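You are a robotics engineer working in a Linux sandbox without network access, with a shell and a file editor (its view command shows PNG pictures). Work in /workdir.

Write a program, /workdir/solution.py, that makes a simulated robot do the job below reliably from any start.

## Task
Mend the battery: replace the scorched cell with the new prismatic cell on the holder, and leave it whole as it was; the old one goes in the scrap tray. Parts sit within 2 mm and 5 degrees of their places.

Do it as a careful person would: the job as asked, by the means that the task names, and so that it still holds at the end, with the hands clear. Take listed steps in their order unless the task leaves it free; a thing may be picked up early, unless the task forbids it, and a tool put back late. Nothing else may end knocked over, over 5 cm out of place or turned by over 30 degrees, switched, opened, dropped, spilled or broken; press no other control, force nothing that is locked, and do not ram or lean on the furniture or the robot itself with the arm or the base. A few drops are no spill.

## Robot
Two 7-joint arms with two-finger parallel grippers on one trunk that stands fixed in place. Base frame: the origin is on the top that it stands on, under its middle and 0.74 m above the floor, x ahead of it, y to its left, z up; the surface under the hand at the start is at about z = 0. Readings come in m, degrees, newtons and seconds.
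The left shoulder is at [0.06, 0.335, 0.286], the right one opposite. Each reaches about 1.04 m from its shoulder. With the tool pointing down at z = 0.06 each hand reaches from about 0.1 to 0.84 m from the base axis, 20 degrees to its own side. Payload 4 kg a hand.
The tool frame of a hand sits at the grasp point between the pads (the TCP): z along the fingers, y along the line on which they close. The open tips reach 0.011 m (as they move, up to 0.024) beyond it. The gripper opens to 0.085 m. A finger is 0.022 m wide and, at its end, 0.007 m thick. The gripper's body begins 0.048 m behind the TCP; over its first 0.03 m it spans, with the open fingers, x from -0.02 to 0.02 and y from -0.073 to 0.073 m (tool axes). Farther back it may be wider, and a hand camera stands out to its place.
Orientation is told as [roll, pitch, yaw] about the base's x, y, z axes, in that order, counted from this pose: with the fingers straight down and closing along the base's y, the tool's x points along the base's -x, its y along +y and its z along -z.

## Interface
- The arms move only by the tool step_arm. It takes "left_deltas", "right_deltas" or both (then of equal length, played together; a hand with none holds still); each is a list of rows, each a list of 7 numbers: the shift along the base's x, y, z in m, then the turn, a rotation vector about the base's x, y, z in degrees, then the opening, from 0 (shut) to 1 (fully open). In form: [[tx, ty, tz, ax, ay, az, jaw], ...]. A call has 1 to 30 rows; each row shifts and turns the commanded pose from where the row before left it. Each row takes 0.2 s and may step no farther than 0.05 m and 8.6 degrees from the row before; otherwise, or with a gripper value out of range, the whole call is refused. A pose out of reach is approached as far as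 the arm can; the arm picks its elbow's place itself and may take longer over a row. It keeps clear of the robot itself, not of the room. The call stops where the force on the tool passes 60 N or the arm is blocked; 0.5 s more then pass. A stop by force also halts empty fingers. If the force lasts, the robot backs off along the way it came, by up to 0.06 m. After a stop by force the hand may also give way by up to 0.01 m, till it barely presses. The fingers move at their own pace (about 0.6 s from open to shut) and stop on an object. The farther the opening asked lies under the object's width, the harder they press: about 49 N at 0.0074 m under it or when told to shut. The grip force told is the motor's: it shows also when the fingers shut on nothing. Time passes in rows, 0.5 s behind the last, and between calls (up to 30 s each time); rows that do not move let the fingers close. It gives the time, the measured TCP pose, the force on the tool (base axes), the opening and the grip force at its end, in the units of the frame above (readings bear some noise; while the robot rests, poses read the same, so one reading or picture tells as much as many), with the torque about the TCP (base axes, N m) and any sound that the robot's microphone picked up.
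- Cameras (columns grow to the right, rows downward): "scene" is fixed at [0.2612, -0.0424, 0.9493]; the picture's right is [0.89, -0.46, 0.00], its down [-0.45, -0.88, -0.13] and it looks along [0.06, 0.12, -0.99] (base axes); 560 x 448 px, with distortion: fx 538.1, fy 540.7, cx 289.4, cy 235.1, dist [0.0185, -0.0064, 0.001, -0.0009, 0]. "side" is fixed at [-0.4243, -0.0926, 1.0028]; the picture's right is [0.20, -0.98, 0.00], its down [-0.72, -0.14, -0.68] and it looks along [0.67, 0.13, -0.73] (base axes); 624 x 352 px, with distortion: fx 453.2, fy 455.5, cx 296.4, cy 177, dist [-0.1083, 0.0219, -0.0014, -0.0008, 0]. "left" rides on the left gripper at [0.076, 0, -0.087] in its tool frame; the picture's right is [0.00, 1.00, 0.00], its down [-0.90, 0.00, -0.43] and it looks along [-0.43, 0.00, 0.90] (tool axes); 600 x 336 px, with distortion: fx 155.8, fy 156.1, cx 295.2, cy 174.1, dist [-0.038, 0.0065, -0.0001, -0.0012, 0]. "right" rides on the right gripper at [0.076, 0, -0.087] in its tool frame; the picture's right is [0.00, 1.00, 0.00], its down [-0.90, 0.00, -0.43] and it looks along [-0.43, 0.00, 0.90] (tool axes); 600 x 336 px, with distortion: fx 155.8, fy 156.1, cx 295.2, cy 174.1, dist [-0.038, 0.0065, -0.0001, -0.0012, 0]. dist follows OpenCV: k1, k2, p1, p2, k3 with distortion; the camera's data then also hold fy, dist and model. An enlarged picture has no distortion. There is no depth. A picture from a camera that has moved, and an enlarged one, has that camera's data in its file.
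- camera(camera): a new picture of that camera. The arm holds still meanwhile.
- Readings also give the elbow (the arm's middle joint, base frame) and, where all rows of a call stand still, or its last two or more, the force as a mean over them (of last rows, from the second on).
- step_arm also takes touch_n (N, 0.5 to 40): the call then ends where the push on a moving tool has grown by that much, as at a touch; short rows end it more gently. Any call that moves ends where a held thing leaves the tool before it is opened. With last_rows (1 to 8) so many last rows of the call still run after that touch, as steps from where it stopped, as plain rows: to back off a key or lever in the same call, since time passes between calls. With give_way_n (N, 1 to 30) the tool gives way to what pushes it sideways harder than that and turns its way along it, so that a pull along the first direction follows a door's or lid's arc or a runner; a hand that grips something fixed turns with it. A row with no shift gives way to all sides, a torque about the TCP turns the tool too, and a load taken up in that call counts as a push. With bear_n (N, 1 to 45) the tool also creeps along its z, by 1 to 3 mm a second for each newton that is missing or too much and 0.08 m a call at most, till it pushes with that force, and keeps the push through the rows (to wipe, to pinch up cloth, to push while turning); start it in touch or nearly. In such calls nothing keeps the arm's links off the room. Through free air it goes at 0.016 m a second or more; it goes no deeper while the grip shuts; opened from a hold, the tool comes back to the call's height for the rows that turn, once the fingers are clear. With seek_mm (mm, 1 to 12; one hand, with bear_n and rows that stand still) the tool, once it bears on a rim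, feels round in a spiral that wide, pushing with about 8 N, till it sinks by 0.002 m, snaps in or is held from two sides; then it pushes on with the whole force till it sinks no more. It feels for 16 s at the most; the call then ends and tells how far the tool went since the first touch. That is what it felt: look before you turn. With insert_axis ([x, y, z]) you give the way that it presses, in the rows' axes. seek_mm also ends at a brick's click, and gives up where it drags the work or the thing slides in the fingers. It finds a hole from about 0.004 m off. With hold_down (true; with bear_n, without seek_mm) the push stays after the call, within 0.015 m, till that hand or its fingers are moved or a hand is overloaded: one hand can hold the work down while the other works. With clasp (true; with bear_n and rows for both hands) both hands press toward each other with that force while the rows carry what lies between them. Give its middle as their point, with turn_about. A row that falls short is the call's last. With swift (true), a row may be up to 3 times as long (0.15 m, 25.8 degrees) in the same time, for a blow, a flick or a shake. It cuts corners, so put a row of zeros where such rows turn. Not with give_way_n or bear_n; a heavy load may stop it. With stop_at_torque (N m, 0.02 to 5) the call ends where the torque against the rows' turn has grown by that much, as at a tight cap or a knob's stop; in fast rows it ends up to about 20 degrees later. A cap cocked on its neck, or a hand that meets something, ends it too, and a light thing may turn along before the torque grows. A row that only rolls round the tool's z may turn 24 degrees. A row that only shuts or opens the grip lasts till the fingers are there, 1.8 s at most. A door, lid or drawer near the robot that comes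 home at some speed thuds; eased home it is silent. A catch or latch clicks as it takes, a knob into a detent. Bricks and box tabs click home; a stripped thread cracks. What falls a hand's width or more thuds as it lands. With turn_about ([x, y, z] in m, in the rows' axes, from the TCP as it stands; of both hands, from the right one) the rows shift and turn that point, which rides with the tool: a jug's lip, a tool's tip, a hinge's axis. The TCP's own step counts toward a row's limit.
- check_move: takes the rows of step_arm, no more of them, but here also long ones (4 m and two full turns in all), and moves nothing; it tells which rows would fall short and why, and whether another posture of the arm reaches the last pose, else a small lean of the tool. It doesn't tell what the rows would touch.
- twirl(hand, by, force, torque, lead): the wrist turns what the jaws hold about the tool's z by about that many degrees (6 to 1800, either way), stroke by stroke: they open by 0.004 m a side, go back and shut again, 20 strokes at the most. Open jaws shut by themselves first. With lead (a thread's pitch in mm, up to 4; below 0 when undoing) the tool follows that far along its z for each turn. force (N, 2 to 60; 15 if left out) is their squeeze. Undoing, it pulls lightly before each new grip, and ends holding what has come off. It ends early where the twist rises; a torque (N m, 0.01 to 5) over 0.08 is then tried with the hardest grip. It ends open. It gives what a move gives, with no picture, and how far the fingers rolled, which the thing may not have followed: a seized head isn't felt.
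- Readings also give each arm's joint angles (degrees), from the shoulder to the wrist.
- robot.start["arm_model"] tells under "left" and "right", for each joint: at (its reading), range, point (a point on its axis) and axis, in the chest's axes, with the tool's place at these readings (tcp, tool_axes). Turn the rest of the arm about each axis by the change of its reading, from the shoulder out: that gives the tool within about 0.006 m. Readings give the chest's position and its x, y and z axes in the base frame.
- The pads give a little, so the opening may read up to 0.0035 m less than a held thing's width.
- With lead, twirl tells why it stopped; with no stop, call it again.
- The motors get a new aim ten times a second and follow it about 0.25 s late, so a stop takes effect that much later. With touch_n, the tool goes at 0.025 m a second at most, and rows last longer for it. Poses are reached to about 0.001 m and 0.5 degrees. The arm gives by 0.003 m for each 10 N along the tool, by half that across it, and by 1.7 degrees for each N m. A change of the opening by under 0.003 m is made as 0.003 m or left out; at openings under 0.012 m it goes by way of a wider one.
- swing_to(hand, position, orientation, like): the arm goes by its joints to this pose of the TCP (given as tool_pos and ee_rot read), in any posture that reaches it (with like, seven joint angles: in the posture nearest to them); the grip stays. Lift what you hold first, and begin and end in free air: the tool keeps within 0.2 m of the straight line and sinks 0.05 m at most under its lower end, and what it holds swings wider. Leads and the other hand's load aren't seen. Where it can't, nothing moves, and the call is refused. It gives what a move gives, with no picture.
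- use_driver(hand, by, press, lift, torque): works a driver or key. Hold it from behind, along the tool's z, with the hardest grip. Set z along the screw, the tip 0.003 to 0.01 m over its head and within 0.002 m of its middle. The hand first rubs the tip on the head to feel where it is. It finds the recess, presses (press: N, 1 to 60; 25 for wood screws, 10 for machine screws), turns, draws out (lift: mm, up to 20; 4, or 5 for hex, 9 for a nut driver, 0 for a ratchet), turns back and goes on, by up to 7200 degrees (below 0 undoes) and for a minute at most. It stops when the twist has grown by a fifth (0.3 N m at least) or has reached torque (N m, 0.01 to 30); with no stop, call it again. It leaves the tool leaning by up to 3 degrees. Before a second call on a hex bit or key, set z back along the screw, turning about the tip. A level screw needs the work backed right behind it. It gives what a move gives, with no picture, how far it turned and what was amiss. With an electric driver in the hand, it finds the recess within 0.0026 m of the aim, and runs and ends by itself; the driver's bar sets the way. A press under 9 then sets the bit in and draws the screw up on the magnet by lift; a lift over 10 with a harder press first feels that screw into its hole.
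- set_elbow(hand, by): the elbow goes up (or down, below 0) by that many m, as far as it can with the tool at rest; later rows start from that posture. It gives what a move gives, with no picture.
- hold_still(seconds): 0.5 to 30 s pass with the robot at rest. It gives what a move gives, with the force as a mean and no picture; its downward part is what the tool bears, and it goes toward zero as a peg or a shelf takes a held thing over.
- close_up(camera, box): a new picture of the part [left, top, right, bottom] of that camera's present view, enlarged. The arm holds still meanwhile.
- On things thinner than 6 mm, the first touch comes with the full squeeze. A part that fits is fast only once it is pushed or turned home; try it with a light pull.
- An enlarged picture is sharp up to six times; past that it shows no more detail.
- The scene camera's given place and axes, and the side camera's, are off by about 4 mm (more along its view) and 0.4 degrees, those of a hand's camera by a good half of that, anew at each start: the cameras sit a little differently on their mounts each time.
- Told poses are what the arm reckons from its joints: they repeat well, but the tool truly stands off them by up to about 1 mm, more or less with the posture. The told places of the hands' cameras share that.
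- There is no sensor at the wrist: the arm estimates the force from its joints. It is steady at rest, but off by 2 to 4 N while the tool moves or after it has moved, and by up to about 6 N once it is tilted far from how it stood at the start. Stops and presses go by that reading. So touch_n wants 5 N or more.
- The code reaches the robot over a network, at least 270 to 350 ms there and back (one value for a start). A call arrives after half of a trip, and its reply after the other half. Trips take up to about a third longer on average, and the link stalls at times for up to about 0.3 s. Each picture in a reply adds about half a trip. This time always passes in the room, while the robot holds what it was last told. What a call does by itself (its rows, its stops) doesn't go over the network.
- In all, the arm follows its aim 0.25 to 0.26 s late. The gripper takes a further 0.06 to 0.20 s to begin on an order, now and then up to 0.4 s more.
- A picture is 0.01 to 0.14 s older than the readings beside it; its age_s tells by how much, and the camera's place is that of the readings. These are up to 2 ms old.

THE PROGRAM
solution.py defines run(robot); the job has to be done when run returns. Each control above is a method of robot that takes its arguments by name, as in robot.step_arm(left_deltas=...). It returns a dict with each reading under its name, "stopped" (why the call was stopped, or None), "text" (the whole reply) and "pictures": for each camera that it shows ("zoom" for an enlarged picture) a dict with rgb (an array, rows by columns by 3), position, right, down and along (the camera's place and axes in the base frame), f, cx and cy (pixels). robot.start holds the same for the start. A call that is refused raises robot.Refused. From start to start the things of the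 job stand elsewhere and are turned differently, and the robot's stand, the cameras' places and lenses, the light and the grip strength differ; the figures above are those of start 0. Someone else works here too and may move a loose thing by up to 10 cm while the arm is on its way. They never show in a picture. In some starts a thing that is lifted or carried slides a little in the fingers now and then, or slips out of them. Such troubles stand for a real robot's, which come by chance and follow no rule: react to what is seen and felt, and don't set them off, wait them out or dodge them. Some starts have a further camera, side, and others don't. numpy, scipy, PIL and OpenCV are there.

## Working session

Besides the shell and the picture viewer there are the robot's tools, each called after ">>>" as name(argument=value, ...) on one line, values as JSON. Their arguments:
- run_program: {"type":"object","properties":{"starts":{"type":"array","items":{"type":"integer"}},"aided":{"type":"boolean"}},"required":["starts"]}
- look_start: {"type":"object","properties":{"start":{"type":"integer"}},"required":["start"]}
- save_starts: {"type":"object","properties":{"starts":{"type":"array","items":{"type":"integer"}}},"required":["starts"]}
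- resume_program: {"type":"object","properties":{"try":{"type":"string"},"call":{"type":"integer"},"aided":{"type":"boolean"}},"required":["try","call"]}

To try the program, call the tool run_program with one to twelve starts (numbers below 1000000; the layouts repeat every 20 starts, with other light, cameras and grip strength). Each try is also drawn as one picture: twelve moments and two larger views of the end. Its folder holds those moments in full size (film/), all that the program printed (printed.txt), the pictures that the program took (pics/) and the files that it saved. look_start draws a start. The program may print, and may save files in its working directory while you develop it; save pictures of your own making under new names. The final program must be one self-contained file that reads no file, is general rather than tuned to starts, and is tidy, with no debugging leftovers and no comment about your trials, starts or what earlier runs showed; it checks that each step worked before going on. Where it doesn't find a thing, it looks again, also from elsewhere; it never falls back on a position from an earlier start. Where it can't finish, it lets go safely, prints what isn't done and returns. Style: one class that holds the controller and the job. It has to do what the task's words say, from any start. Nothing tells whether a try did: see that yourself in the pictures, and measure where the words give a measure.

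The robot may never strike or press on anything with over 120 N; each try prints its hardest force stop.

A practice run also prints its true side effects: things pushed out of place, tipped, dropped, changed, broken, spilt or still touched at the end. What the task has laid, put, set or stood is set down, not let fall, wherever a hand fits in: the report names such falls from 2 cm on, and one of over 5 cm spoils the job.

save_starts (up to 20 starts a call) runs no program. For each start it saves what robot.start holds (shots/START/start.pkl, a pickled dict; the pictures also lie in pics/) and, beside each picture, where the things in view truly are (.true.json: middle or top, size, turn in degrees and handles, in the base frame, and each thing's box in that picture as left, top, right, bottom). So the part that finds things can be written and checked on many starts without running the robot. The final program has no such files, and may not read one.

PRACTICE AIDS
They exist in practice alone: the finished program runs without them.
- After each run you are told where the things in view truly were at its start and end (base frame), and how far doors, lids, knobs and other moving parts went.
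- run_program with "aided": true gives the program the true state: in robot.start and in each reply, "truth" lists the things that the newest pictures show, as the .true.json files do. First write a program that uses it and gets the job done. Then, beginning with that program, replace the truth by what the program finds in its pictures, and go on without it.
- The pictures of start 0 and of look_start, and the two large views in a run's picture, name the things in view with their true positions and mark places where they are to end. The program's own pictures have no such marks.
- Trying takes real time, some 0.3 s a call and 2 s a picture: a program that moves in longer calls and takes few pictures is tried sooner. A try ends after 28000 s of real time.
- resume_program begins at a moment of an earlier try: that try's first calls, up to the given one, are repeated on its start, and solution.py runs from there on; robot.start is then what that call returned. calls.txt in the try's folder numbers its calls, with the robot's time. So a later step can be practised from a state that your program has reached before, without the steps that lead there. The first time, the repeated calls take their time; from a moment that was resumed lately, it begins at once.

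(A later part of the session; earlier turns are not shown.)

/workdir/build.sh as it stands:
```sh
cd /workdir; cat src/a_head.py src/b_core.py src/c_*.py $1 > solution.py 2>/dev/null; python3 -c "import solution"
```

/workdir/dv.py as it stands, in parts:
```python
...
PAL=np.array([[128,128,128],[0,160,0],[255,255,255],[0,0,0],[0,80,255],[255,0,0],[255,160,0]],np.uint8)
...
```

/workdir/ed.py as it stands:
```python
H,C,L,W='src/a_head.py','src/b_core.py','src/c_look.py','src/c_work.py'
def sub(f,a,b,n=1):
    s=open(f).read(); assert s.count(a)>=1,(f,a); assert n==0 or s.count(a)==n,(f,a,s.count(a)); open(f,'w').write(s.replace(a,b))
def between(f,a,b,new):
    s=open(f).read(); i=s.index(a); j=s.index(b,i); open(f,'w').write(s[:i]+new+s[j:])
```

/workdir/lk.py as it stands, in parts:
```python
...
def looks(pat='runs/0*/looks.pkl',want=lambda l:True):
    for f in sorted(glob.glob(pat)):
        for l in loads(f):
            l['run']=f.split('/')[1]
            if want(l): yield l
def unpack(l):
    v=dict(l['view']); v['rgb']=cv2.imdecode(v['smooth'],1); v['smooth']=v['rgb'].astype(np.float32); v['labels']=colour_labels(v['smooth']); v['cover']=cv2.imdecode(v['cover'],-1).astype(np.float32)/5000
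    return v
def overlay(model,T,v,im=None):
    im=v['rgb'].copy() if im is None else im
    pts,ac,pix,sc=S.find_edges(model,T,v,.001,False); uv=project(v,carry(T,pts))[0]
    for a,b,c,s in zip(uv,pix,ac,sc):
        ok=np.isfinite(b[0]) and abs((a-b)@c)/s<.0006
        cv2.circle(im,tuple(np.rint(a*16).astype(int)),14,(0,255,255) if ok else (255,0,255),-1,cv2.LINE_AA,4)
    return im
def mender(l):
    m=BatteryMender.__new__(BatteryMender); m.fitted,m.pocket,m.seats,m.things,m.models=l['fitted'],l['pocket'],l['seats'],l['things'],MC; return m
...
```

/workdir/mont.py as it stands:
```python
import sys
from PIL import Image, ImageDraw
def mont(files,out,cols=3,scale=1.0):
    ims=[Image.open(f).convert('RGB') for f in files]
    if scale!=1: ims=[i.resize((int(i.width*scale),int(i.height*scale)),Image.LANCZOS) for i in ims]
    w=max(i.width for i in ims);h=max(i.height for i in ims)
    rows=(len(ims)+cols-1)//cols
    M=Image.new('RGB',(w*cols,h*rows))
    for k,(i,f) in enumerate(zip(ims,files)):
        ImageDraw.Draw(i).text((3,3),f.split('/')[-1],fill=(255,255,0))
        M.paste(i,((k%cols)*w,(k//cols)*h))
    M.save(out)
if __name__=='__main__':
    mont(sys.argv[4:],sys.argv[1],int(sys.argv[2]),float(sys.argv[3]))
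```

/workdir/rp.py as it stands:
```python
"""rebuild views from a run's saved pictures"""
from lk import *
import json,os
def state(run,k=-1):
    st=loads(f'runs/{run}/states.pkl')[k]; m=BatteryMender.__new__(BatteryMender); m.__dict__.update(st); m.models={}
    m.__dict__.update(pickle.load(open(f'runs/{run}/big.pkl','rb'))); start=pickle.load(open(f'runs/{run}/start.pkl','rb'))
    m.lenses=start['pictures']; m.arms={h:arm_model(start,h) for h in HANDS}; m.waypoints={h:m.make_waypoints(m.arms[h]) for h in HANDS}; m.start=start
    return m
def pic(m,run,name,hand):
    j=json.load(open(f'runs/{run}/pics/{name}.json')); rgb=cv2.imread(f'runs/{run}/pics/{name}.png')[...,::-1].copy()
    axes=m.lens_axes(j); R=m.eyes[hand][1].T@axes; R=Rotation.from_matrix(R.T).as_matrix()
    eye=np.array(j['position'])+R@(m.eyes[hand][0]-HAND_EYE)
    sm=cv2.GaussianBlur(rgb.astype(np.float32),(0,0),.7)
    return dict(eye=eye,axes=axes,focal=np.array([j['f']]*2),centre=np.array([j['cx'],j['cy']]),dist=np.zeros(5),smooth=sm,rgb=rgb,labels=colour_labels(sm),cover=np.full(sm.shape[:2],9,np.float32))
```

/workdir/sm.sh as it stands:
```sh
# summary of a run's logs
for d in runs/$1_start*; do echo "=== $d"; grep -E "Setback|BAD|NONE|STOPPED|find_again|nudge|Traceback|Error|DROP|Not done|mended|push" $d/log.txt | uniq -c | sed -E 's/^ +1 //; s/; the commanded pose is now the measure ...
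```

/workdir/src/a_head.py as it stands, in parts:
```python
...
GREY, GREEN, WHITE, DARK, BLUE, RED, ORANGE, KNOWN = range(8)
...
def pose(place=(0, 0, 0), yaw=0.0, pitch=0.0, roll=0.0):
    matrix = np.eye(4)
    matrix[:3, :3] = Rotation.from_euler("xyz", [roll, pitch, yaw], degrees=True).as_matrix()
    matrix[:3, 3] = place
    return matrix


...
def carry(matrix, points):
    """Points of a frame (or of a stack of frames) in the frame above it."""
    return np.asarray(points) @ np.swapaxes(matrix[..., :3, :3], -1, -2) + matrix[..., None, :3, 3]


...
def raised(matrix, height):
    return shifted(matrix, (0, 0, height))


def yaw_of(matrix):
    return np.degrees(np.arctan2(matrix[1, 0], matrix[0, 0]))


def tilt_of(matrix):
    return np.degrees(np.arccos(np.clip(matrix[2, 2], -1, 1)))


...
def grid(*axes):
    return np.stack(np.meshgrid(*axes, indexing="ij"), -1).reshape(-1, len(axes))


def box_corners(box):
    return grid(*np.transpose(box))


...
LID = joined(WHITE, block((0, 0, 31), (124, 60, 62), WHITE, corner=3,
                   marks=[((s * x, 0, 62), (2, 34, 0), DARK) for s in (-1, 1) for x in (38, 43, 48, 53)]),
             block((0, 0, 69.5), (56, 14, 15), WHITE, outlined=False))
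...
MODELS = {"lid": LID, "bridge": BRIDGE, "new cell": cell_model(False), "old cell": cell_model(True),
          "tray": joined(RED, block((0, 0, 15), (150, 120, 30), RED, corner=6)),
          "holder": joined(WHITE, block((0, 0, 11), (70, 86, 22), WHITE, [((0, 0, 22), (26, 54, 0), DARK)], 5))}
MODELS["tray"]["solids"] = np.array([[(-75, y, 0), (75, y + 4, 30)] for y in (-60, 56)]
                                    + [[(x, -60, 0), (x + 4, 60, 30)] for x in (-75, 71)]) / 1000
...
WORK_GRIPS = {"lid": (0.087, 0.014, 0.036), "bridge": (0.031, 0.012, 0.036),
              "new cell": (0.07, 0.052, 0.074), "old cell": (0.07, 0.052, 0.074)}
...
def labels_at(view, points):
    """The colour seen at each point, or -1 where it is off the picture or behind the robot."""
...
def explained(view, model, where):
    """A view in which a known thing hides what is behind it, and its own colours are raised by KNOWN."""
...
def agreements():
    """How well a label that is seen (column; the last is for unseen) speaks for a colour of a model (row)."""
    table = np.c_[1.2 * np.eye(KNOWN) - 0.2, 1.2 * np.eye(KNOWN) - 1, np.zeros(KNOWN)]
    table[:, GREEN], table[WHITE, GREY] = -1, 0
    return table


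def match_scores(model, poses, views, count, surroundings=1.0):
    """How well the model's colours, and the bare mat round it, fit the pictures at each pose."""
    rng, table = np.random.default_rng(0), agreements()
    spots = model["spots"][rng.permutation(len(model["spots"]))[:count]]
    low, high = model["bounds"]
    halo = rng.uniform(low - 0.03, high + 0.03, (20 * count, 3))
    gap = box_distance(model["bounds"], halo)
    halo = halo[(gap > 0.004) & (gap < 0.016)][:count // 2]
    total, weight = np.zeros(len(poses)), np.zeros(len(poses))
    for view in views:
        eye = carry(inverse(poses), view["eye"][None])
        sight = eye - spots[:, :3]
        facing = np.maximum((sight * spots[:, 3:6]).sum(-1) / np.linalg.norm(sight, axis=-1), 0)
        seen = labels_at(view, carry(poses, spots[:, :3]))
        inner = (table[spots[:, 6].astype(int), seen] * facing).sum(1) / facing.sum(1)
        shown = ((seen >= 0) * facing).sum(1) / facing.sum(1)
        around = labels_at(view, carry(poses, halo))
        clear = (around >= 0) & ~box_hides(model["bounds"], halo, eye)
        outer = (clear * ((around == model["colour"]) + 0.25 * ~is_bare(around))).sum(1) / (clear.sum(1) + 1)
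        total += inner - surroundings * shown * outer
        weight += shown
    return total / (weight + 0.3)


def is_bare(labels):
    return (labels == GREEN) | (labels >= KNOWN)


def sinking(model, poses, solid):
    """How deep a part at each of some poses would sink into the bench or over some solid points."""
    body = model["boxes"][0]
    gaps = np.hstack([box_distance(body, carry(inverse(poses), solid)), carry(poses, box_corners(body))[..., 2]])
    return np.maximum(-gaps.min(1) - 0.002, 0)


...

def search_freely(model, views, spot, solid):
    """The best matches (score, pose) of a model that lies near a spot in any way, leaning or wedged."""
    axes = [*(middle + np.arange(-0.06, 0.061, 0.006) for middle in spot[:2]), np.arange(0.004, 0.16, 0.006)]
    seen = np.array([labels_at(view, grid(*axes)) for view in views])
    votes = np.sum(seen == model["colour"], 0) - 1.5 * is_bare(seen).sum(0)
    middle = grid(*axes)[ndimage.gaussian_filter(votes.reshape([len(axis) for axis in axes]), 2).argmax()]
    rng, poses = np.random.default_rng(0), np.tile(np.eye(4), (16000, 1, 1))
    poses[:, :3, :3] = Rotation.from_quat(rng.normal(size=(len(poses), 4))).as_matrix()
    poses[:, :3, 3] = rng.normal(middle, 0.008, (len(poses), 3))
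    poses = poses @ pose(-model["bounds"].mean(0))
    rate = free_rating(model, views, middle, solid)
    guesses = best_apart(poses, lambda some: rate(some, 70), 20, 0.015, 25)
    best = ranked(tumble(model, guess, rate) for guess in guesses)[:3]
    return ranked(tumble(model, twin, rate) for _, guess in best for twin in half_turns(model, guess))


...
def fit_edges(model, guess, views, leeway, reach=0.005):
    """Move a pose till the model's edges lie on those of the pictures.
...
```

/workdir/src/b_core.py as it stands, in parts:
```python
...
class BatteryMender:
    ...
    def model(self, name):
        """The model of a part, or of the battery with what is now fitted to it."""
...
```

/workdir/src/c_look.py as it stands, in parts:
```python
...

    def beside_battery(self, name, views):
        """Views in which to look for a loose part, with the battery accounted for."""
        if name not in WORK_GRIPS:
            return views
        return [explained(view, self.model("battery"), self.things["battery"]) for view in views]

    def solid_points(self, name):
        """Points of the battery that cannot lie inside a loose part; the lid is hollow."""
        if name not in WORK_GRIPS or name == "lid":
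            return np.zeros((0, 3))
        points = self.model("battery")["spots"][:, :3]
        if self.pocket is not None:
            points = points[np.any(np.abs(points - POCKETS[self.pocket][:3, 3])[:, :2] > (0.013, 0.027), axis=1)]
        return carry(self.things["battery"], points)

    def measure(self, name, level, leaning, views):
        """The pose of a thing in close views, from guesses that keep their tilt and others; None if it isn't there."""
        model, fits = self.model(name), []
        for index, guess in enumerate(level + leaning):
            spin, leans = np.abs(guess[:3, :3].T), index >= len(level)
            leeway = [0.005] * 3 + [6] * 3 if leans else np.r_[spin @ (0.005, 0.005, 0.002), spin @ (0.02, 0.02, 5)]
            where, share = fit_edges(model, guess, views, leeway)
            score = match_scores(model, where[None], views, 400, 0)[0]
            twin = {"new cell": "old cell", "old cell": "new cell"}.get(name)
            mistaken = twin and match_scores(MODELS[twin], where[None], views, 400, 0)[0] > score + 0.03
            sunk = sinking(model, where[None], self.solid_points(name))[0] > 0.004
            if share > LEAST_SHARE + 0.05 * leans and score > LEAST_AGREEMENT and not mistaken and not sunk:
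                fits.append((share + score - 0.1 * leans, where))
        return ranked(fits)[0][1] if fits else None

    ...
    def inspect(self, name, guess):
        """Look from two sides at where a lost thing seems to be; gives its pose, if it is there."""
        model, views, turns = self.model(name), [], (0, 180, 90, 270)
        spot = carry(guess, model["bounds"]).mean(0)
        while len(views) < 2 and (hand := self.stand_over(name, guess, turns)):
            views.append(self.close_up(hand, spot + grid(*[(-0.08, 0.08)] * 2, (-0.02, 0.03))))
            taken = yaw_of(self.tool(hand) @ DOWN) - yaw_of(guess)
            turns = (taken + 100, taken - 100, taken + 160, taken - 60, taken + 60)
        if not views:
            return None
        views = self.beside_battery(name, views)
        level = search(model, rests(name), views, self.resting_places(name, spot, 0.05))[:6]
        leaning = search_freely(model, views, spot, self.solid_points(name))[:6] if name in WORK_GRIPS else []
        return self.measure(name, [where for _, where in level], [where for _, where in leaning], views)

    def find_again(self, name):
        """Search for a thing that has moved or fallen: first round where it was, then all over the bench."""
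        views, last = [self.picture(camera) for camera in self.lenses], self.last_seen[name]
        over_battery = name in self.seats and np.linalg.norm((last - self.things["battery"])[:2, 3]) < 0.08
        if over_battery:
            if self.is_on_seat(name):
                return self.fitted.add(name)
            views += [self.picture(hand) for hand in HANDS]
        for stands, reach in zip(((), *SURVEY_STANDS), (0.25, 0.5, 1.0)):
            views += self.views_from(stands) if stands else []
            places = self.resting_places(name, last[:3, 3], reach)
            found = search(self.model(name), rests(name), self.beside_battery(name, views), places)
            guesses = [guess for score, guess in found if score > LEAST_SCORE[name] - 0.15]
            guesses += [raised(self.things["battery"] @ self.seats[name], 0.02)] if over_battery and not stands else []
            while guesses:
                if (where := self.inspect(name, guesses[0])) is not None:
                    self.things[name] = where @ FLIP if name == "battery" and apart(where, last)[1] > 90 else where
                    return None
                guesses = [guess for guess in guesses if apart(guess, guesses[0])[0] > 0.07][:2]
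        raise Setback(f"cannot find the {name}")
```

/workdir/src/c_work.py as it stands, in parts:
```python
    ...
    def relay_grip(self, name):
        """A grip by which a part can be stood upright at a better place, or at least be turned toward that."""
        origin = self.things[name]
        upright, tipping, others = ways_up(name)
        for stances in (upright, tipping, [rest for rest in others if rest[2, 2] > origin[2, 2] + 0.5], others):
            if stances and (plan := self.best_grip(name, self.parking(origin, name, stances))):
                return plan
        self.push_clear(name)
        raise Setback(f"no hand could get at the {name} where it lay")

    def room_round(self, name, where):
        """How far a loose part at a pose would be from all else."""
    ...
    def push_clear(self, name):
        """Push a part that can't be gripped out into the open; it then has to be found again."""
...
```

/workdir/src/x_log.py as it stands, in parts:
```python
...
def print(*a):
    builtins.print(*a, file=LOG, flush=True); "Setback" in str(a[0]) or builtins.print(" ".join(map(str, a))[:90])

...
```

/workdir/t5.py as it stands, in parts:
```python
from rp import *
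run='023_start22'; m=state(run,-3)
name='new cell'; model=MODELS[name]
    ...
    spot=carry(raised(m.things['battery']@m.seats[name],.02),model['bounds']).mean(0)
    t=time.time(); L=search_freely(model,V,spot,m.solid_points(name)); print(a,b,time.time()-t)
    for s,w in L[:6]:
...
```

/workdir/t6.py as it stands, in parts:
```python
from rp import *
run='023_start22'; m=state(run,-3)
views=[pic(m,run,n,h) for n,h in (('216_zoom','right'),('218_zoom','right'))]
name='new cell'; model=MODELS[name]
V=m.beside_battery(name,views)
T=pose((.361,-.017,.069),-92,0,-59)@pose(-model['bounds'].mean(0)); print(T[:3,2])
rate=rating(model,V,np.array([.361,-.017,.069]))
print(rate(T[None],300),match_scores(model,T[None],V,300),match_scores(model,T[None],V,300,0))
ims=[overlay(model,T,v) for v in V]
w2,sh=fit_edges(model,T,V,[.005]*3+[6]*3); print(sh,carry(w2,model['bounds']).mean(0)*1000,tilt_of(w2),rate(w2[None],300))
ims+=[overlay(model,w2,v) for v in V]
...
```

>>> run_program(starts=[25,27,29,30,31,34], aided=true)

```text
start 25: the program ran to its end; ended at 1211 s after 516 calls; force stops 0; side effects: none; picture: runs/025_start25/film.png
truly, at the start (base frame, m): battery case middle [0.112, -0.076, 0.031], turned -69.0 degrees; prismatic cell middle [0.198, -0.042, 0.044], turned 9.0 degrees; battery case lid middle [0.112, -0.076, 0.087], turned -69.0 degrees; scrap tray top [0.193, 0.109, 0.004], turned 22.0 degrees; leaflet middle [0.458, 0.128, 0.133], turned -73.0 degrees; seal bin middle [0.51, -0.53, 0.025], turned -90.0 degrees; holder middle [0.18, -0.22, 0.011], turned -90.0 degrees
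truly, at the end (base frame, m): battery case middle [0.134, -0.077, 0.031], turned -48.0 degrees; prismatic cell middle [0.106, -0.046, 0.048], turned -48.0 degrees; prismatic cell middle [0.124, -0.067, 0.048], turned 132.0 degrees; prismatic cell middle [0.143, -0.087, 0.048], turned -48.0 degrees; prismatic cell middle [0.162, -0.108, 0.048], turned 132.0 degrees; contact bridge middle [0.134, -0.077, 0.095], turned -48.0 degrees; battery case lid middle [0.134, -0.077, 0.087], turned 132.0 degrees; scorched cell middle [0.192, 0.113, 0.048], turned 66.0 degrees; scrap tray top [0.192, 0.113, 0.004], turned 22.0 degrees; leaflet middle [0.458, 0.128, 0.133], turned -73.0 degrees; seal bin middle [0.51, -0.53, 0.025], turned -90.0 degrees; scrap tray middle [0.192, 0.113, 0.015], turned 22.0 degrees; tag bin middle [0.51, 0.53, 0.025], turned -90.0 degrees
solution.py:488: RuntimeWarning: invalid value encountered in divide
  inner = (table[spots[:, 6].astype(int), seen] * facing).sum(1) / facing.sum(1)
solution.py:489: RuntimeWarning: invalid value encountered in divide
  shown = ((seen >= 0) * facing).sum(1) / facing.sum(1)
The battery is mended.

start 27: the program ran to its end; ended at 650 s after 323 calls; force stops 0; side effects: none; picture: runs/025_start27/film.png
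truly, at the start (base frame, m): battery case middle [0.395, -0.094, 0.031], turned -3.0 degrees; prismatic cell middle [0.696, 0.105, 0.044], turned -17.0 degrees; battery case lid middle [0.395, -0.094, 0.087], turned -3.0 degrees; scrap tray top [0.382, 0.09, 0.004], turned 168.0 degrees; leaflet middle [0.49, 0.311, 0.133], turned -9.0 degrees; scrap tray middle [0.382, 0.09, 0.015], turned 168.0 degrees; holder middle [0.62, 0.03, 0.011], turned 0.0 degrees
truly, at the end (base frame, m): battery case middle [0.4, -0.098, 0.031], turned -3.0 degrees; prismatic cell middle [0.357, -0.096, 0.048], turned -3.0 degrees; prismatic cell middle [0.385, -0.098, 0.048], turned 177.0 degrees; prismatic cell middle [0.413, -0.099, 0.048], turned -3.0 degrees; prismatic cell middle [0.441, -0.101, 0.048], turned 177.0 degrees; contact bridge middle [0.4, -0.098, 0.095], turned -3.0 degrees; battery case lid middle [0.4, -0.098, 0.087], turned -3.0 degrees; scorched cell middle [0.382, 0.092, 0.048], turned 168.0 degrees; scrap tray top [0.382, 0.09, 0.004], turned 168.0 degrees; leaflet middle [0.49, 0.311, 0.133], turned -9.0 degrees; scrap tray middle [0.382, 0.09, 0.015], turned 168.0 degrees
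The battery is mended.

start 29: the program ran to its end; ended at 942 s after 463 calls; force stops 0; side effects: none; picture: runs/025_start29/film.png
truly, at the start (base frame, m): battery case middle [0.229, -0.061, 0.031], turned -97.0 degrees; prismatic cell middle [0.232, -0.213, 0.044], turned -37.0 degrees; battery case lid middle [0.229, -0.061, 0.087], turned -97.0 degrees; scrap tray top [0.3, 0.12, 0.004], turned -90.0 degrees; leaflet middle [0.53, -0.248, 0.133], turned -89.0 degrees; scrap tray middle [0.3, 0.12, 0.015], turned -90.0 degrees; holder middle [0.28, -0.37, 0.011], turned -90.0 degrees; tag bin middle [0.61, 0.38, 0.025], turned -90.0 degrees
truly, at the end (base frame, m): battery case middle [0.228, -0.063, 0.031], turned -117.0 degrees; prismatic cell middle [0.247, -0.026, 0.048], turned -117.0 degrees; prismatic cell middle [0.234, -0.051, 0.048], turned 63.0 degrees; prismatic cell middle [0.221, -0.075, 0.048], turned -117.0 degrees; prismatic cell middle [0.208, -0.1, 0.048], turned 63.0 degrees; contact bridge middle [0.228, -0.063, 0.095], turned -117.0 degrees; battery case lid middle [0.228, -0.063, 0.087], turned -117.0 degrees; scorched cell middle [0.301, 0.121, 0.048], turned -45.0 degrees; scrap tray top [0.301, 0.121, 0.004], turned -90.0 degrees; scrap tray middle [0.301, 0.121, 0.015], turned -90.0 degrees; tag bin middle [0.61, 0.38, 0.025], turned -90.0 degrees
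The battery is mended.

start 30: the program ran to its end; ended at 627 s after 322 calls; force stops 0; side effects: none; picture: runs/025_start30/film.png
truly, at the start (base frame, m): battery case middle [0.365, -0.1, 0.031], turned 24.0 degrees; prismatic cell middle [0.637, 0.092, 0.044], turned -158.0 degrees; battery case lid middle [0.365, -0.1, 0.087], turned 24.0 degrees; scrap tray top [0.337, 0.088, 0.004], turned -16.0 degrees; leaflet middle [0.404, 0.333, 0.133], turned -14.0 degrees; scrap tray middle [0.337, 0.088, 0.015], turned -16.0 degrees; holder middle [0.588, 0.051, 0.011], turned 1.0 degrees
truly, at the end (base frame, m): battery case middle [0.365, -0.101, 0.031], turned 24.0 degrees; prismatic cell middle [0.326, -0.118, 0.048], turned 24.0 degrees; prismatic cell middle [0.352, -0.107, 0.048], turned -156.0 degrees; prismatic cell middle [0.377, -0.096, 0.048], turned 24.0 degrees; prismatic cell middle [0.403, -0.084, 0.048], turned -156.0 degrees; contact bridge middle [0.365, -0.101, 0.095], turned 24.0 degrees; battery case lid middle [0.365, -0.101, 0.087], turned 24.0 degrees; scorched cell middle [0.339, 0.091, 0.048], turned -16.0 degrees; scrap tray top [0.337, 0.088, 0.004], turned -16.0 degrees; leaflet middle [0.404, 0.333, 0.133], turned -14.0 degrees
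The battery is mended.

start 31: the program ran to its end; ended at 536 s after 290 calls; force stops 0; side effects: none; picture: runs/025_start31/film.png
truly, at the start (base frame, m): battery case middle [0.426, -0.108, 0.031], turned 22.0 degrees; prismatic cell middle [0.388, -0.235, 0.044], turned -72.0 degrees; battery case lid middle [0.426, -0.108, 0.087], turned 22.0 degrees; scrap tray top [0.198, 0.085, 0.004], turned -45.0 degrees; leaflet middle [0.572, 0.041, 0.133], turned -38.0 degrees; holder middle [0.53, -0.276, 0.011], turned -45.0 degrees; scrap tray middle [0.198, 0.085, 0.015], turned -45.0 degrees
truly, at the end (base frame, m): battery case middle [0.429, -0.106, 0.031], turned 22.0 degrees; prismatic cell middle [0.442, -0.1, 0.048], turned 22.0 degrees; battery case lid middle [0.429, -0.106, 0.087], turned 22.0 degrees; scorched cell middle [0.197, 0.088, 0.048], turned 1.0 degrees; scrap tray top [0.198, 0.085, 0.004], turned -45.0 degrees; holder middle [0.53, -0.276, 0.011], turned -45.0 degrees
The battery is mended.

start 34: the program ran to its end; ended at 650 s after 272 calls; force stops 0; side effects: none; picture: runs/025_start34/film.png
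truly, at the start (base frame, m): battery case middle [0.241, 0.092, 0.031], turned 154.0 degrees; prismatic cell middle [0.096, 0.013, 0.044], turned 142.0 degrees; battery case lid middle [0.241, 0.092, 0.087], turned 154.0 degrees; scrap tray top [0.509, 0.156, 0.004], turned -135.0 degrees; leaflet middle [0.585, -0.142, 0.133], turned -136.0 degrees; scrap tray middle [0.509, 0.156, 0.015], turned -135.0 degrees; holder middle [0.148, -0.177, 0.011], turned -135.0 degrees
truly, at the end (base frame, m): battery case middle [0.242, 0.094, 0.031], turned 154.0 degrees; prismatic cell middle [0.279, 0.075, 0.048], turned 154.0 degrees; prismatic cell middle [0.254, 0.087, 0.048], turned -26.0 degrees; prismatic cell middle [0.096, 0.013, 0.044], turned 142.0 degrees; prismatic cell middle [0.204, 0.112, 0.048], turned -26.0 degrees; contact bridge middle [0.361, 0.229, 0.01], turned -146.0 degrees; battery case lid middle [0.3, -0.121, 0.039], turned 155.0 degrees; scorched cell middle [0.227, 0.094, 0.083], turned 154.0 degrees; scrap tray top [0.509, 0.156, 0.004], turned -135.0 degrees; leaflet middle [0.585, -0.142, 0.133], turned -136.0 degrees; scrap tray middle [0.509, 0.156, 0.015], turned -135.0 degrees
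Not done: put the scorched cell in the tray; put in the new cell; put the bridge back; put
```

```bash
cd /workdir; sh sm.sh 025 230
```

```text
=== runs/025_start25
[76 154s] nudge [ 24. -24.  22.]
Setback: there was no room to hold the case
[96 193s] nudge [24.  0. 22.]
Setback: there was no room to hold the case
[137 276s] DROP lid from [ 217.2 -111.   132.9]
Setback: the lid slipped out of the left hand
[147 291s] find_again lid (([184.1, -41.5,  31.2]), 90, ('tray', 'new cell'), 'd[ 0.4 -0.1  1.2] yaw-0.5 tilt90.0/90.0') TRUE [([0.215, -0.019, 0.03], -54.0, 90)]
[160 331s] DROP lid from [ 368.1 -211.2   99.1]
Setback: the lid slipped out of the left hand
[170 346s] find_again lid (([ 305.4, -139.3,   67.9]), 144, (), 'd[-0.2  0.   1.7] yaw-0.1 tilt144.0/144.0') TRUE [([0.328, -0.142, 0.035], -97.0, 144)]
[245 509s] DROP old cell from [192.2 112.1  74.3]
Setback: the old cell slipped out of the left hand
[256 528s] inspect old cell [274.1  -3.8  26. ] [0.07, 0.05, 0.01, 0.02, 0.02, 0.04, 0.0, 0.07, 0.1, 0.0, 0.05, 0.05] NONE d[ 111. -178.  -22.] yaw3.0 tilt90.0/0.0 BAD
[260 548s] find_again old cell (([179.1, 137.8,   3.7]), 3, ('tray',), 'd[-1.   1.6 -0.4] yaw-0.6 tilt3.1/0.0') TRUE [([0.181, 0.134, 0.048], 21.0, 0)]
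[390 807s] look lid [0.08, 0.7] NONE d[ 2. -1.  0.] yaw-4.0 tilt90.0/90.0
Setback: the lid is not where it was
[401 837s] inspect lid [ 450. -132.    0.] [0.04, 0.03, 0.03, 0.0, 0.01, 0.01, 0.0, 0.05, 0.03, 0.07, 0.08, 0.27] NONE d[ 152.  -103.   -23.5] yaw-58.0 tilt0.0/90.0 BAD
[406 865s] inspect lid [430.  -24.3  62. ] [0.18, 0.06, 0.08, 0.08, 0.04, 0.04, 0.1, 0.04, 0.09, 0.03, 0.09, 0.1] NONE d[140. -33.   0.] yaw-28.0 tilt90.0/90.0 BAD
[435 964s] find_again lid False TRUE [([0.298, -0.029, 0.062], -50.0, 90)]
Setback: the left arm fell short
[449 998s] find_again lid (([322.3, -58.2,  63.2]), 90, (), 'd[-0.5  0.3  1.2] yaw16.3 tilt90.0/90.0') TRUE [([0.298, -0.029, 0.062], -50.0, 90)]
      2 Setback: the right arm finds no free way
The battery is mended.
=== runs/025_start27
[108 214s] DROP bridge from [ 383.1 -145.1  134.3]
Setback: the bridge slipped out of the right hand
[126 249s] inspect bridge [ 396.  -104.    84.4] [0.63, 0.54, 0.54, 0.54, 0.16, 0.16, 0.77, 0.76, 0.78, 0.65, 0.76, 0.82] d[0.8 1.2 1.4] yaw0.2 tilt6.6/0.0 BAD
[126 249s] find_again bridge (([ 393.7, -101. ,   93.4]), 7, ('battery',), 'd[0.8 1.2 1.4] yaw0.2 tilt6.6/0.0 BAD') TRUE [([0.393, -0.101, 0.102], -4.0, 0)]
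[139 289s] DROP bridge from [ 359.9 -269.7   69.9]
Setback: the bridge slipped out of the right hand
[156 328s] find_again bridge (([ 361.7, -264.9,   -0.1]), 0, (), 'd[ 0.7 -0.9 -0.1] yaw0.0 tilt0.0/0.0') TRUE [([0.361, -0.264, 0.01], 54.0, 0)]
The battery is mended.
=== runs/025_start29
[69 142s] nudge [  0.   0. -22.]
Setback: there was no room to hold the case
[188 402s] DROP old cell from [220.8 -74.1  90.9]
Setback: the old cell slipped out of the right hand
[200 420s] find_again old cell on seat TRUE [([0.227, -0.078, 0.083], -117.0, 9)]
Setback: the right hand met something on its way in
[323 655s] DROP bridge from [591.5  81.6 199.5]
Setback: the bridge slipped out of the left hand
[339 693s] find_again bridge (([548.2, 116.9,  19.3]), 142, (), 'd[-1.   0.  -0.6] yaw179.7 tilt142.0/142.0') TRUE [([0.554, 0.113, 0.012], -130.0, 142)]
[379 781s] DROP bridge from [470.9  94.  132.2]
Setback: the bridge slipped out of the left hand
[391 803s] find_again bridge (([470.9,  93.7,  -0.4]), 0, (), 'd[-0.1  0.7 -0.4] yaw0.0 tilt0.0/0.0') TRUE [([0.471, 0.093, 0.01], -67.0, 0)]
The battery is mended.
=== runs/025_start30
[212 408s] DROP bridge from [229.9  -6.6 130.1]
Setback: the bridge slipped out of the left hand
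[225 435s] find_again bridge (([217.4, -10.3,  20.4]), 142, ('tray',), 'd[ 0.9 -0.5  0.6] yaw180.0 tilt142.0/142.0') TRUE [([0.211, -0.007, 0.012], 63.0, 142)]
[238 472s] DROP bridge from [182.7 108.3 100.4]
Setback: the bridge slipped out of the left hand
[253 500s] find_again bridge (([179.8, 158.8,   0. ]), 0, (), 'd[-0.2  0.8  0. ] yaw-0.2 tilt0.0/0.0') TRUE [([0.18, 0.158, 0.01], 86.0, 0)]
The battery is mended.
=== runs/025_start31
The battery is mended.
=== runs/025_start34
[162 322s] DROP old cell from [229.1  98.8 119. ]
Setback: the old cell slipped out of the left hand
[189 372s] inspect old cell [92. 24.  0.] [0.02, 0.03, 0.06, 0.02, 0.03, 0.03] NONE d[-135.  -70.  -39.] yaw-54.0 tilt0.0/9.0 BAD
[193 393s] inspect old cell [-12.6 -62.5  12. ] [0.09, 0.03, 0.2, 0.01, 0.17, 0.03] NONE d[-215. -120.  -71.] yaw82.0 tilt90.0/9.0 BAD
[201 423s] inspect old cell [229.1  99.4  24.1] [0.0, 0.0, 0.03, 0.0, 0.0, 0.0] NONE d[  2.1   5.4 -14.9] yaw0.3 tilt0.0/9.0 BAD
[231 498s] inspect old cell [74.  8.  0.] [0.02, 0.03, 0.03, 0.08, 0.02, 0.02] NONE d[-153.  -86.  -39.] yaw-96.0 tilt0.0/9.0 BAD
[238 526s] inspect old cell [-31.5 -35.3  12. ] [0.01, 0.0, 0.02, 0.0, 0.0, 0.38] d[-301.6  -80.9  -54.9] yaw-5.1 tilt95.0/9.0 BAD
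[238 526s] find_again old cell (([-74.2,  57. ,  32. ]), 95, (), 'd[-301.6  -80.9  -54.9] yaw-5.1 tilt95.0/9.0 BAD') TRUE [([0.227, 0.094, 0.083], 154.0, 9)]
[240 542s] push_clear old cell
[240 542s] pushed False
Setback: no hand could get at the old cell where it lay
[245 559s] push_clear old cell
[245 559s] pushed False
Setback: no hand could get at the old cell where it lay
[247 563s] push_clear old cell
[247 563s] pushed False
Setback: no hand could get at the old cell where it lay
[249 568s] push_clear old cell
[249 568s] pushed False
Setback: no hand could get at the old cell where it lay
[251 572s] push_clear old cell
[251 572s] pushed False
Setback: no hand could get at the old cell where it lay
[253 582s] push_clear old cell
[253 582s] pushed False
Setback: no hand could get at the old cell where it lay
[260 606s] push_clear old cell
[260 606s] pushed False
Setback: no hand could get at the old cell where it lay
[262 611s] push_clear old cell
[262 611s] pushed False
Setback: no hand could get at the old cell where it lay
[267 628s] push_clear old cell
[267 628s] pushed False
Setback: no hand could get at the old cell where it lay
[269 638s] push_clear old cell
[269 638s] pushed False
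Setback: no hand could get at the old cell where it lay
[271 642s] push_clear old cell
[271 642s] pushed False
Setback: no hand could get at the old cell where it lay
Not done: put the scorched cell in the tray; put in the new cell; put the bridge back; put the lid back
```

```bash
cd /workdir && tail -12 runs/025_start25/log.txt | cut -c1-200; sed -n '/^\[37[0-9]/,/^\[391/p' runs/025_start25/log.txt | cut -c1-200; ls runs/025_start34/pics | grep zoom.png | awk -F_ '$1>185' | tr '\n' ' '; cd runs/025_start34/pics;  python3 /workdir/mont.py /workdir/v/a.png 3 0.75 $(ls | grep zoom.png | awk -F_ '$1>195' | head -12)
```

```text
[502 1184s] load left lid [0.75, 0.75, 0.43, 0.33, 0.75]  slid [0.2 0.1 3.6] [ 0.   0.1 -0. ] d[ 0.1  0.3 -0.6] yaw-0.2 tilt0.1/0.0
[503 1186s]     z left 215.9 [ 1.9  1.3 -0.5] [2.5 1.  1.7]
[507 1194s] lower left lid 0.9 [-0.1 -0.5] [0.7 0.9 1.1] at 0.13 -0.08
[508 1195s]     z left 140.1 [0.9 1.1 4.5] [2.6 0.9 1.7]
[509 1196s]     z left 140.0 [1.1 1.  8.4] [2.5 0.9 1.7]
[510 1197s]     z left 139.9 [ 0.   1.5 12.7] [2.5 0.9 1.7]
[511 1198s]     step_arm   ['heard: snap']
[511 1198s]     z left 139.0 [ 1.1  2.3 15. ] [2.6 0.9 1.7]
[512 1200s]     z left 139.0 [ 2.4 -2.4  0.3] [2.5 0.9 1.6]
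[515 1204s] look battery [0.63, 0.63] moved 0.5 d[-0.5  0.2 -0.1] yaw-0.1 tilt0.0/0.0
[515 1204s] == clear_hands  
The battery is mended.
[374 776s] close right lid 60.0 lean 40 [-0.3 -1.4  4.9] 57.0
[375 776s] load right lid [0.76, 0.76, 0.43, 0.44, 0.33]  slid [-0.4 -0.  -0. ] [0.  0.2 0. ] d[-1.4  0.7  2.5] yaw-0.3 tilt144.2/144.0
[376 779s]     z right 156.2 [ 1.7 -0.2  2.3] [ 2.   0.3 -1.6]
[382 794s] load right lid [0.45, 0.41, 0.1, 0.07, 0.09]  slid [ 0.1 -0.1  0.1] [-0.  -0.4  0. ] d[ 1.3 -1.1  0.9] yaw-1.9 tilt89.7/90.0
[387 803s] lower right lid 0.9 [-0.4  0. ] [2.8 0.5 0.7] at 0.33 -0.06
[390 807s] look lid [0.08, 0.7] NONE d[ 2. -1.  0.] yaw-4.0 tilt90.0/90.0
Setback: the lid is not where it was
[401 837s] inspect lid [ 450. -132.    0.] [0.04, 0.03, 0.03, 0.0, 0.01, 0.01, 0.0, 0.05, 0.03, 0.07, 0.08, 0.27] NONE d[ 152.  -103.   -23.5] yaw-58.0 tilt0.0/90.0 BAD
[406 865s] inspect lid [430.  -24.3  62. ] [0.18, 0.06, 0.08, 0.08, 0.04, 0.04, 0.1, 0.04, 0.09, 0.03, 0.09, 0.1] NONE d[140. -33.   0.] yaw-28.0 tilt90.0/90.0 BAD
[435 964s] find_again lid False TRUE [([0.298, -0.029, 0.062], -50.0, 90)]
Setback: the left arm fell short
[449 998s] inspect lid [329.1 -13.4  62. ] [0.96, 0.08, 0.71, 0.26, 0.71, 0.09, 0.03, 0.03, 0.16, 0.04, 0.03, 0.03] d[-0.5  0.3  1.2] yaw16.3 tilt90.0/90.0
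[449 998s] find_again lid (array([322.3, -58.2,  63.2]), 90, (), 'd[-0.5  0.3  1.2] yaw16.3 tilt90.0/90.0') TRUE [([0.298, -0.029, 0.062], -50.0, 90)]
[453 1034s] look lid [0.61, 0.65] moved 0.6 d[-0.1 -0.1  1.4] yaw31.0 tilt90.0/90.0
[459 1044s] close right lid 60.0 lean 20 [ 0.4 -1.2  2.1] 56.1
[460 1044s] load right lid [0.7, 0.09, 0.36, 0.19, 0.05]  slid [ 0.4 -0.3 -0.3] [ 0. -0.  0.] d[-0.1  0.5  1.6] yaw67.5 tilt90.0/90.0
[461 1046s]     z right 192.7 [-0.7 -1.7  1. ] [ 0.9  1.5 -0.5]
Setback: the right arm finds no free way
Setback: the right arm finds no free way
[468 1121s] load right lid [0.45, 0.45, 0.07, 0.33, 0.12]  slid [1.9 0.1 4.4] [-0.1  0.2  0. ] d[-0.9  1.6 -0.5] yaw0.3 tilt0.2/0.0
[473 1131s] lower right lid -0.2 [ 0.5 -1.1] [ 2.2 -1.5  5.4] at 0.39 -0.17
[476 1134s] look lid [0.5, 0.5] moved 0.4 d[-0.7  0.8 -0.7] yaw0.3 tilt0.0/0.0
[487 1158s] look lid [0.64, 0.64] moved 1.9 d[ 0.5 -0.6 -1.2] yaw0.2 tilt0.0/0.0
[492 1167s] close left lid 14.0 lean 0 [1.  0.6 1.5] 57.3
[493 1167s] load left lid [0.76, 0.63, 0.76, 0.76, 0.4]  slid [ 0.2 -0.2 -0.7] [-0.   0.2 -0. ] d[ 0.5  0.4 -0.5] yaw0.2 tilt0.2/0.0
[494 1170s]     z left 172.5 [0.7 0.3 0.5] [2.5 0.9 1.7]
[496 1177s] look battery [0.62, 0.63] moved 1.3 d[-0.4  0.5  0.3] yaw-0.2 tilt0.0/0.0
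[497 1177s] load left lid [0.77, 0.63, 0.77, 0.35, 0.77]  slid [ 0.1 -0.1 -0.1] [-0.  0. -0.] d[ 0.2  0.4 -0.4] yaw-0.4 tilt0.5/0.0
[498 1179s]     z left 216.6 [2.3 1.  0.4] [2.5 0.9 1.8]
[502 1184s] load left lid [0.75, 0.75, 0.43, 0.33, 0.75]  slid [0.2 0.1 3.6] [ 0.   0.1 -0. ] d[ 0.1  0.3 -0.6] yaw-0.2 tilt0.1/0.0
[503 1186s]     z left 215.9 [ 1.9  1.3 -0.5] [2.5 1.  1.7]
[507 1194s] lower left lid 0.9 [-0.1 -0.5] [0.7 0.9 1.1] at 0.13 -0.08
[508 1195s]     z left 140.1 [0.9 1.1 4.5] [2.6 0.9 1.7]
[509 1196s]     z left 140.0 [1.1 1.  8.4] [2.5 0.9 1.7]
[510 1197s]     z left 139.9 [ 0.   1.5 12.7] [2.5 0.9 1.7]
[511 1198s]     step_arm   ['heard: snap']
[511 1198s]     z left 139.0 [ 1.1  2.3 15. ] [2.6 0.9 1.7]
[512 1200s]     z left 139.0 [ 2.4 -2.4  0.3] [2.5 0.9 1.6]
[515 1204s] look battery [0.63, 0.63] moved 0.5 d[-0.5  0.2 -0.1] yaw-0.1 tilt0.0/0.0
[515 1204s] == clear_hands  
The battery is mended.
186_zoom.png 210_zoom.png 214_zoom.png 224_zoom.png 227_zoom.png 229_zoom.png 236_zoom.png 238_zoom.png 268_zoom.png 270_zoom.png 273_zoom.png 278_zoom.png 281_zoom.png 286_zoom.png 288_zoom.png 290_zoom.png 293_zoom.png 295_zoom.png 303_zoom.png 305_zoom.png 310_zoom.png 313_zoom.png 315_zoom.png 
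```

View /workdir/v/a.png

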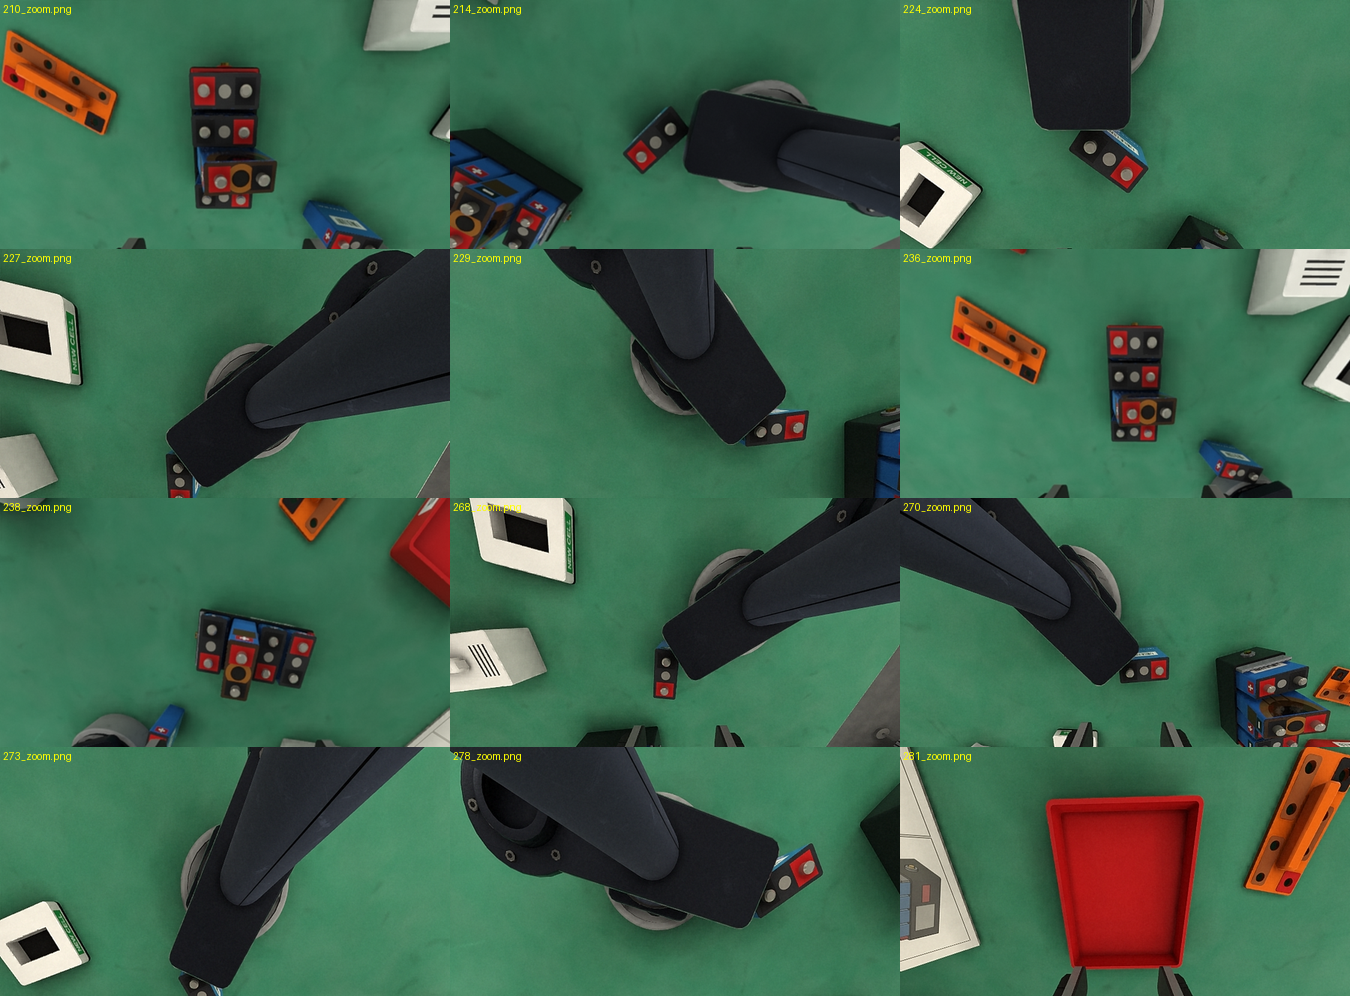

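```bash
cd /workdir && cat > t7.py <<'EOF'
from lk import *
for l in looks('runs/025_start25/looks.pkl',lambda l:l['n'] in (390,453)):
    v=unpack(l); m=mender(l); model=MODELS['lid']; V=m.beside_battery('lid',[v]); G=l['guess']
    spin=np.abs(G[:3,:3].T)
    w,sh=fit_edges(model,G,V,np.r_[spin @ (0.005, 0.005, 0.002), spin @ (0.02, 0.02, 5)])
    print(sh,match_scores(model,w[None],V,400,0),sinking(model,w[None],np.zeros((0,3))))
    im=np.hstack([overlay(model,w,V[0]),np.array(list(PAL)+[(255,255,0)]*8,np.uint8)[V[0]['labels']]])
    ims=globals().get('ims',[])+[im]
cv2.imwrite('v/a.png',np.vstack(ims)[...,::-1])
EOF
OMP_NUM_THREADS=1 python3 t7.py
```

```text
0.6726190476190477 [0.02] [0.]
0.641860465116279 [0.73] [0.]
```

View /workdir/v/a.png

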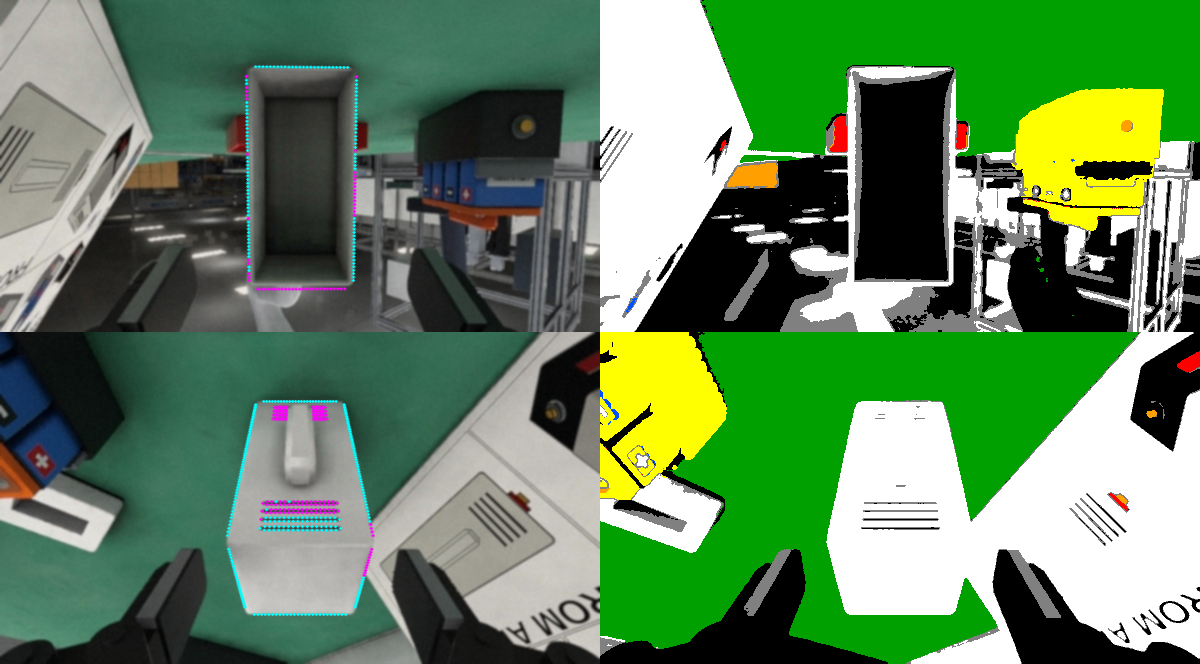

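```bash
cd /workdir && python3 - <<'EOF'
from ed import *
sub(H,'''MODELS["tray"]["solids"] =''','''LID["spots"][LID["spots"][:, 5] < 0, 6] = GREY  # its open side may be lit or in shadow
MODELS["tray"]["solids"] =''')
sub(H,'    table[:, GREEN], table[WHITE, GREY] = -1, 0\n','    table[:, GREEN], table[WHITE, GREY], table[GREY, [GREY, WHITE, DARK]] = -1, 0, 0.7\n')
sub(H,'np.linalg.norm(sight, axis=-1), 0)\n        seen','np.linalg.norm(sight, axis=-1), 1e-9)\n        seen')
between(H,'def search_freely(','    rate = free_rating','''def search_freely(model, views, guess, solid):
    """The best matches (score, pose) of a model that lies near a guess in any way, leaning or wedged."""
    spot = carry(guess, model["bounds"]).mean(0)
    axes = [*(middle + np.arange(-0.06, 0.061, 0.006) for middle in spot[:2]), np.arange(0.004, 0.16, 0.006)]
    seen = np.array([labels_at(view, grid(*axes)) for view in views])
    votes = np.where(is_bare(seen), -1.5, 0.5 * (seen >= 0) + 0.5 * (seen == model["colour"])).sum(0)
    middle = grid(*axes)[ndimage.gaussian_filter(votes.reshape([len(axis) for axis in axes]), 2).argmax()]
    rng, poses = np.random.default_rng(0), np.tile(np.eye(4), (20000, 1, 1))
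    poses[:16000, :3, :3] = Rotation.from_quat(rng.normal(size=(16000, 4))).as_matrix()
    poses[:16000, :3, 3] = rng.normal(middle, 0.008, (16000, 3))
    poses[16000:, :3, :3] = Rotation.from_rotvec(rng.normal(0, 0.15, (4000, 3))).as_matrix() @ guess[:3, :3]
    poses[16000:, :3, 3] = rng.normal(spot, (0.007, 0.007, 0.02), (4000, 3))
    poses = poses @ pose(-model["bounds"].mean(0))
''')
between(L,'    def beside_battery(','    def solid_points','''    def among_things(self, name, views):
        """Views in which to look for a loose part, with the other things accounted for."""
        for other, where in self.things.items():
            if name in WORK_GRIPS and other not in (name, "tray"):
                views = [explained(view, self.model(other), where) for view in views]
        return views

''')
sub(L,'beside_battery','among_things',0)
sub(L,'search_freely(model, views, spot, self','search_freely(model, views, guess, self')
sub(L,'LEAST_SHARE + 0.05 * leans','LEAST_SHARE + 0.1 * leans')
sub(L,'''            guesses += [raised(self.things["battery"] @ self.seats[name], 0.02)] if over_battery and not stands else []
''','''            if over_battery and not stands:
                guesses.insert(0, raised(self.things["battery"] @ self.seats[name], 0.025))
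            elif not stands:
                guesses.insert(1, raised(last, -carry(last, box_corners(self.model(name)["bounds"]))[:, 2].min()))
''')
sub(W,'''        self.push_clear(name)
        raise Setback''','''        self.push_clear(name)
        self.things.pop(name, None)
        self.last_seen.setdefault(name, origin)
        raise Setback''')
for f in ('t5.py','t6.py','t7.py'): sub(f,'beside_battery','among_things',0)
sub('t5.py','search_freely(model,V,spot,',"search_freely(model,V,raised(m.things['battery']@m.seats[name],.025),")
sub('t5.py',"run='023_start22'; m=state(run,-3)","run='023_start22'; m=state(run,-3); del m.things['new cell']")
EOF
cat > t8.py <<'EOF'
from rp import *
run='025_start34'; m=state(run,4); print(list(m.things),m.fitted)
name='old cell'; model=MODELS[name]; G=raised(m.things['battery']@m.seats[name],.025)
for hs in (('left','left'),('left','right')):
    views=[pic(m,run,n,h) for n,h in zip(('236_zoom','238_zoom'),hs)]
    V=m.among_things(name,views)
    L=search_freely(model,V,G,m.solid_points(name))
    for s,w in L[:6]:
        w2,sh=fit_edges(model,w,V,[.005]*3+[6]*3)
        print('   %.2f | share %.2f'%(s,sh),1000*(carry(w2,model['bounds']).mean(0)-(.227,.094,.083)),tilt_of(w2),yaw_of(w2))
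    w=m.measure(name,[],[w for _,w in L[:6]],V); print(w is not None and 1000*(carry(w,model['bounds']).mean(0)-(.227,.094,.083)))
EOF
sh build.sh; export OMP_NUM_THREADS=1; (python3 t5.py > o2.txt &) ; python3 t8.py; sleep 15; cat o2.txt
```

```text
['battery', 'tray', 'holder', 'new cell', 'lid', 'bridge'] set()
   1.23 | share 0.30 [-0.9   1.54 -5.45] 11.91329501971955 156.56686756642023
   1.23 | share 0.14 [ 4.29  6.38 -9.88] 9.492065116927062 154.4371303176049
   1.23 | share 0.35 [-0.55  2.43 -0.93] 10.841802704407948 155.26128508162648
   1.22 | share 0.22 [ 1.21 -0.35 -5.92] 13.633900970934462 -27.01603922014918
   1.21 | share 0.24 [-0.27  0.73 -5.42] 13.211433991325848 -22.400070937392794
   1.19 | share 0.21 [-0.75  0.32 -7.72] 13.445524063413622 -23.270369357135163
False
   1.23 | share 0.58 [-0.8   0.93  2.16] 9.237417593453815 154.33257999272917
   1.22 | share 0.57 [-0.82  1.    2.75] 9.212520153883537 154.38721936338868
   1.22 | share 0.57 [-0.85  1.01  2.98] 9.18842836167846 154.30415147336484
   1.22 | share 0.28 [-0.48 -0.46 -3.65] 10.547884218519389 -22.978237503737226
   1.22 | share 0.24 [ 0.76 -1.43 -4.59] 10.813671640620418 -25.465112673668283
   1.19 | share 0.36 [-0.68  1.15  2.81] 8.973849838967439 -25.368514875339613
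[-0.8   0.93  2.16]
```

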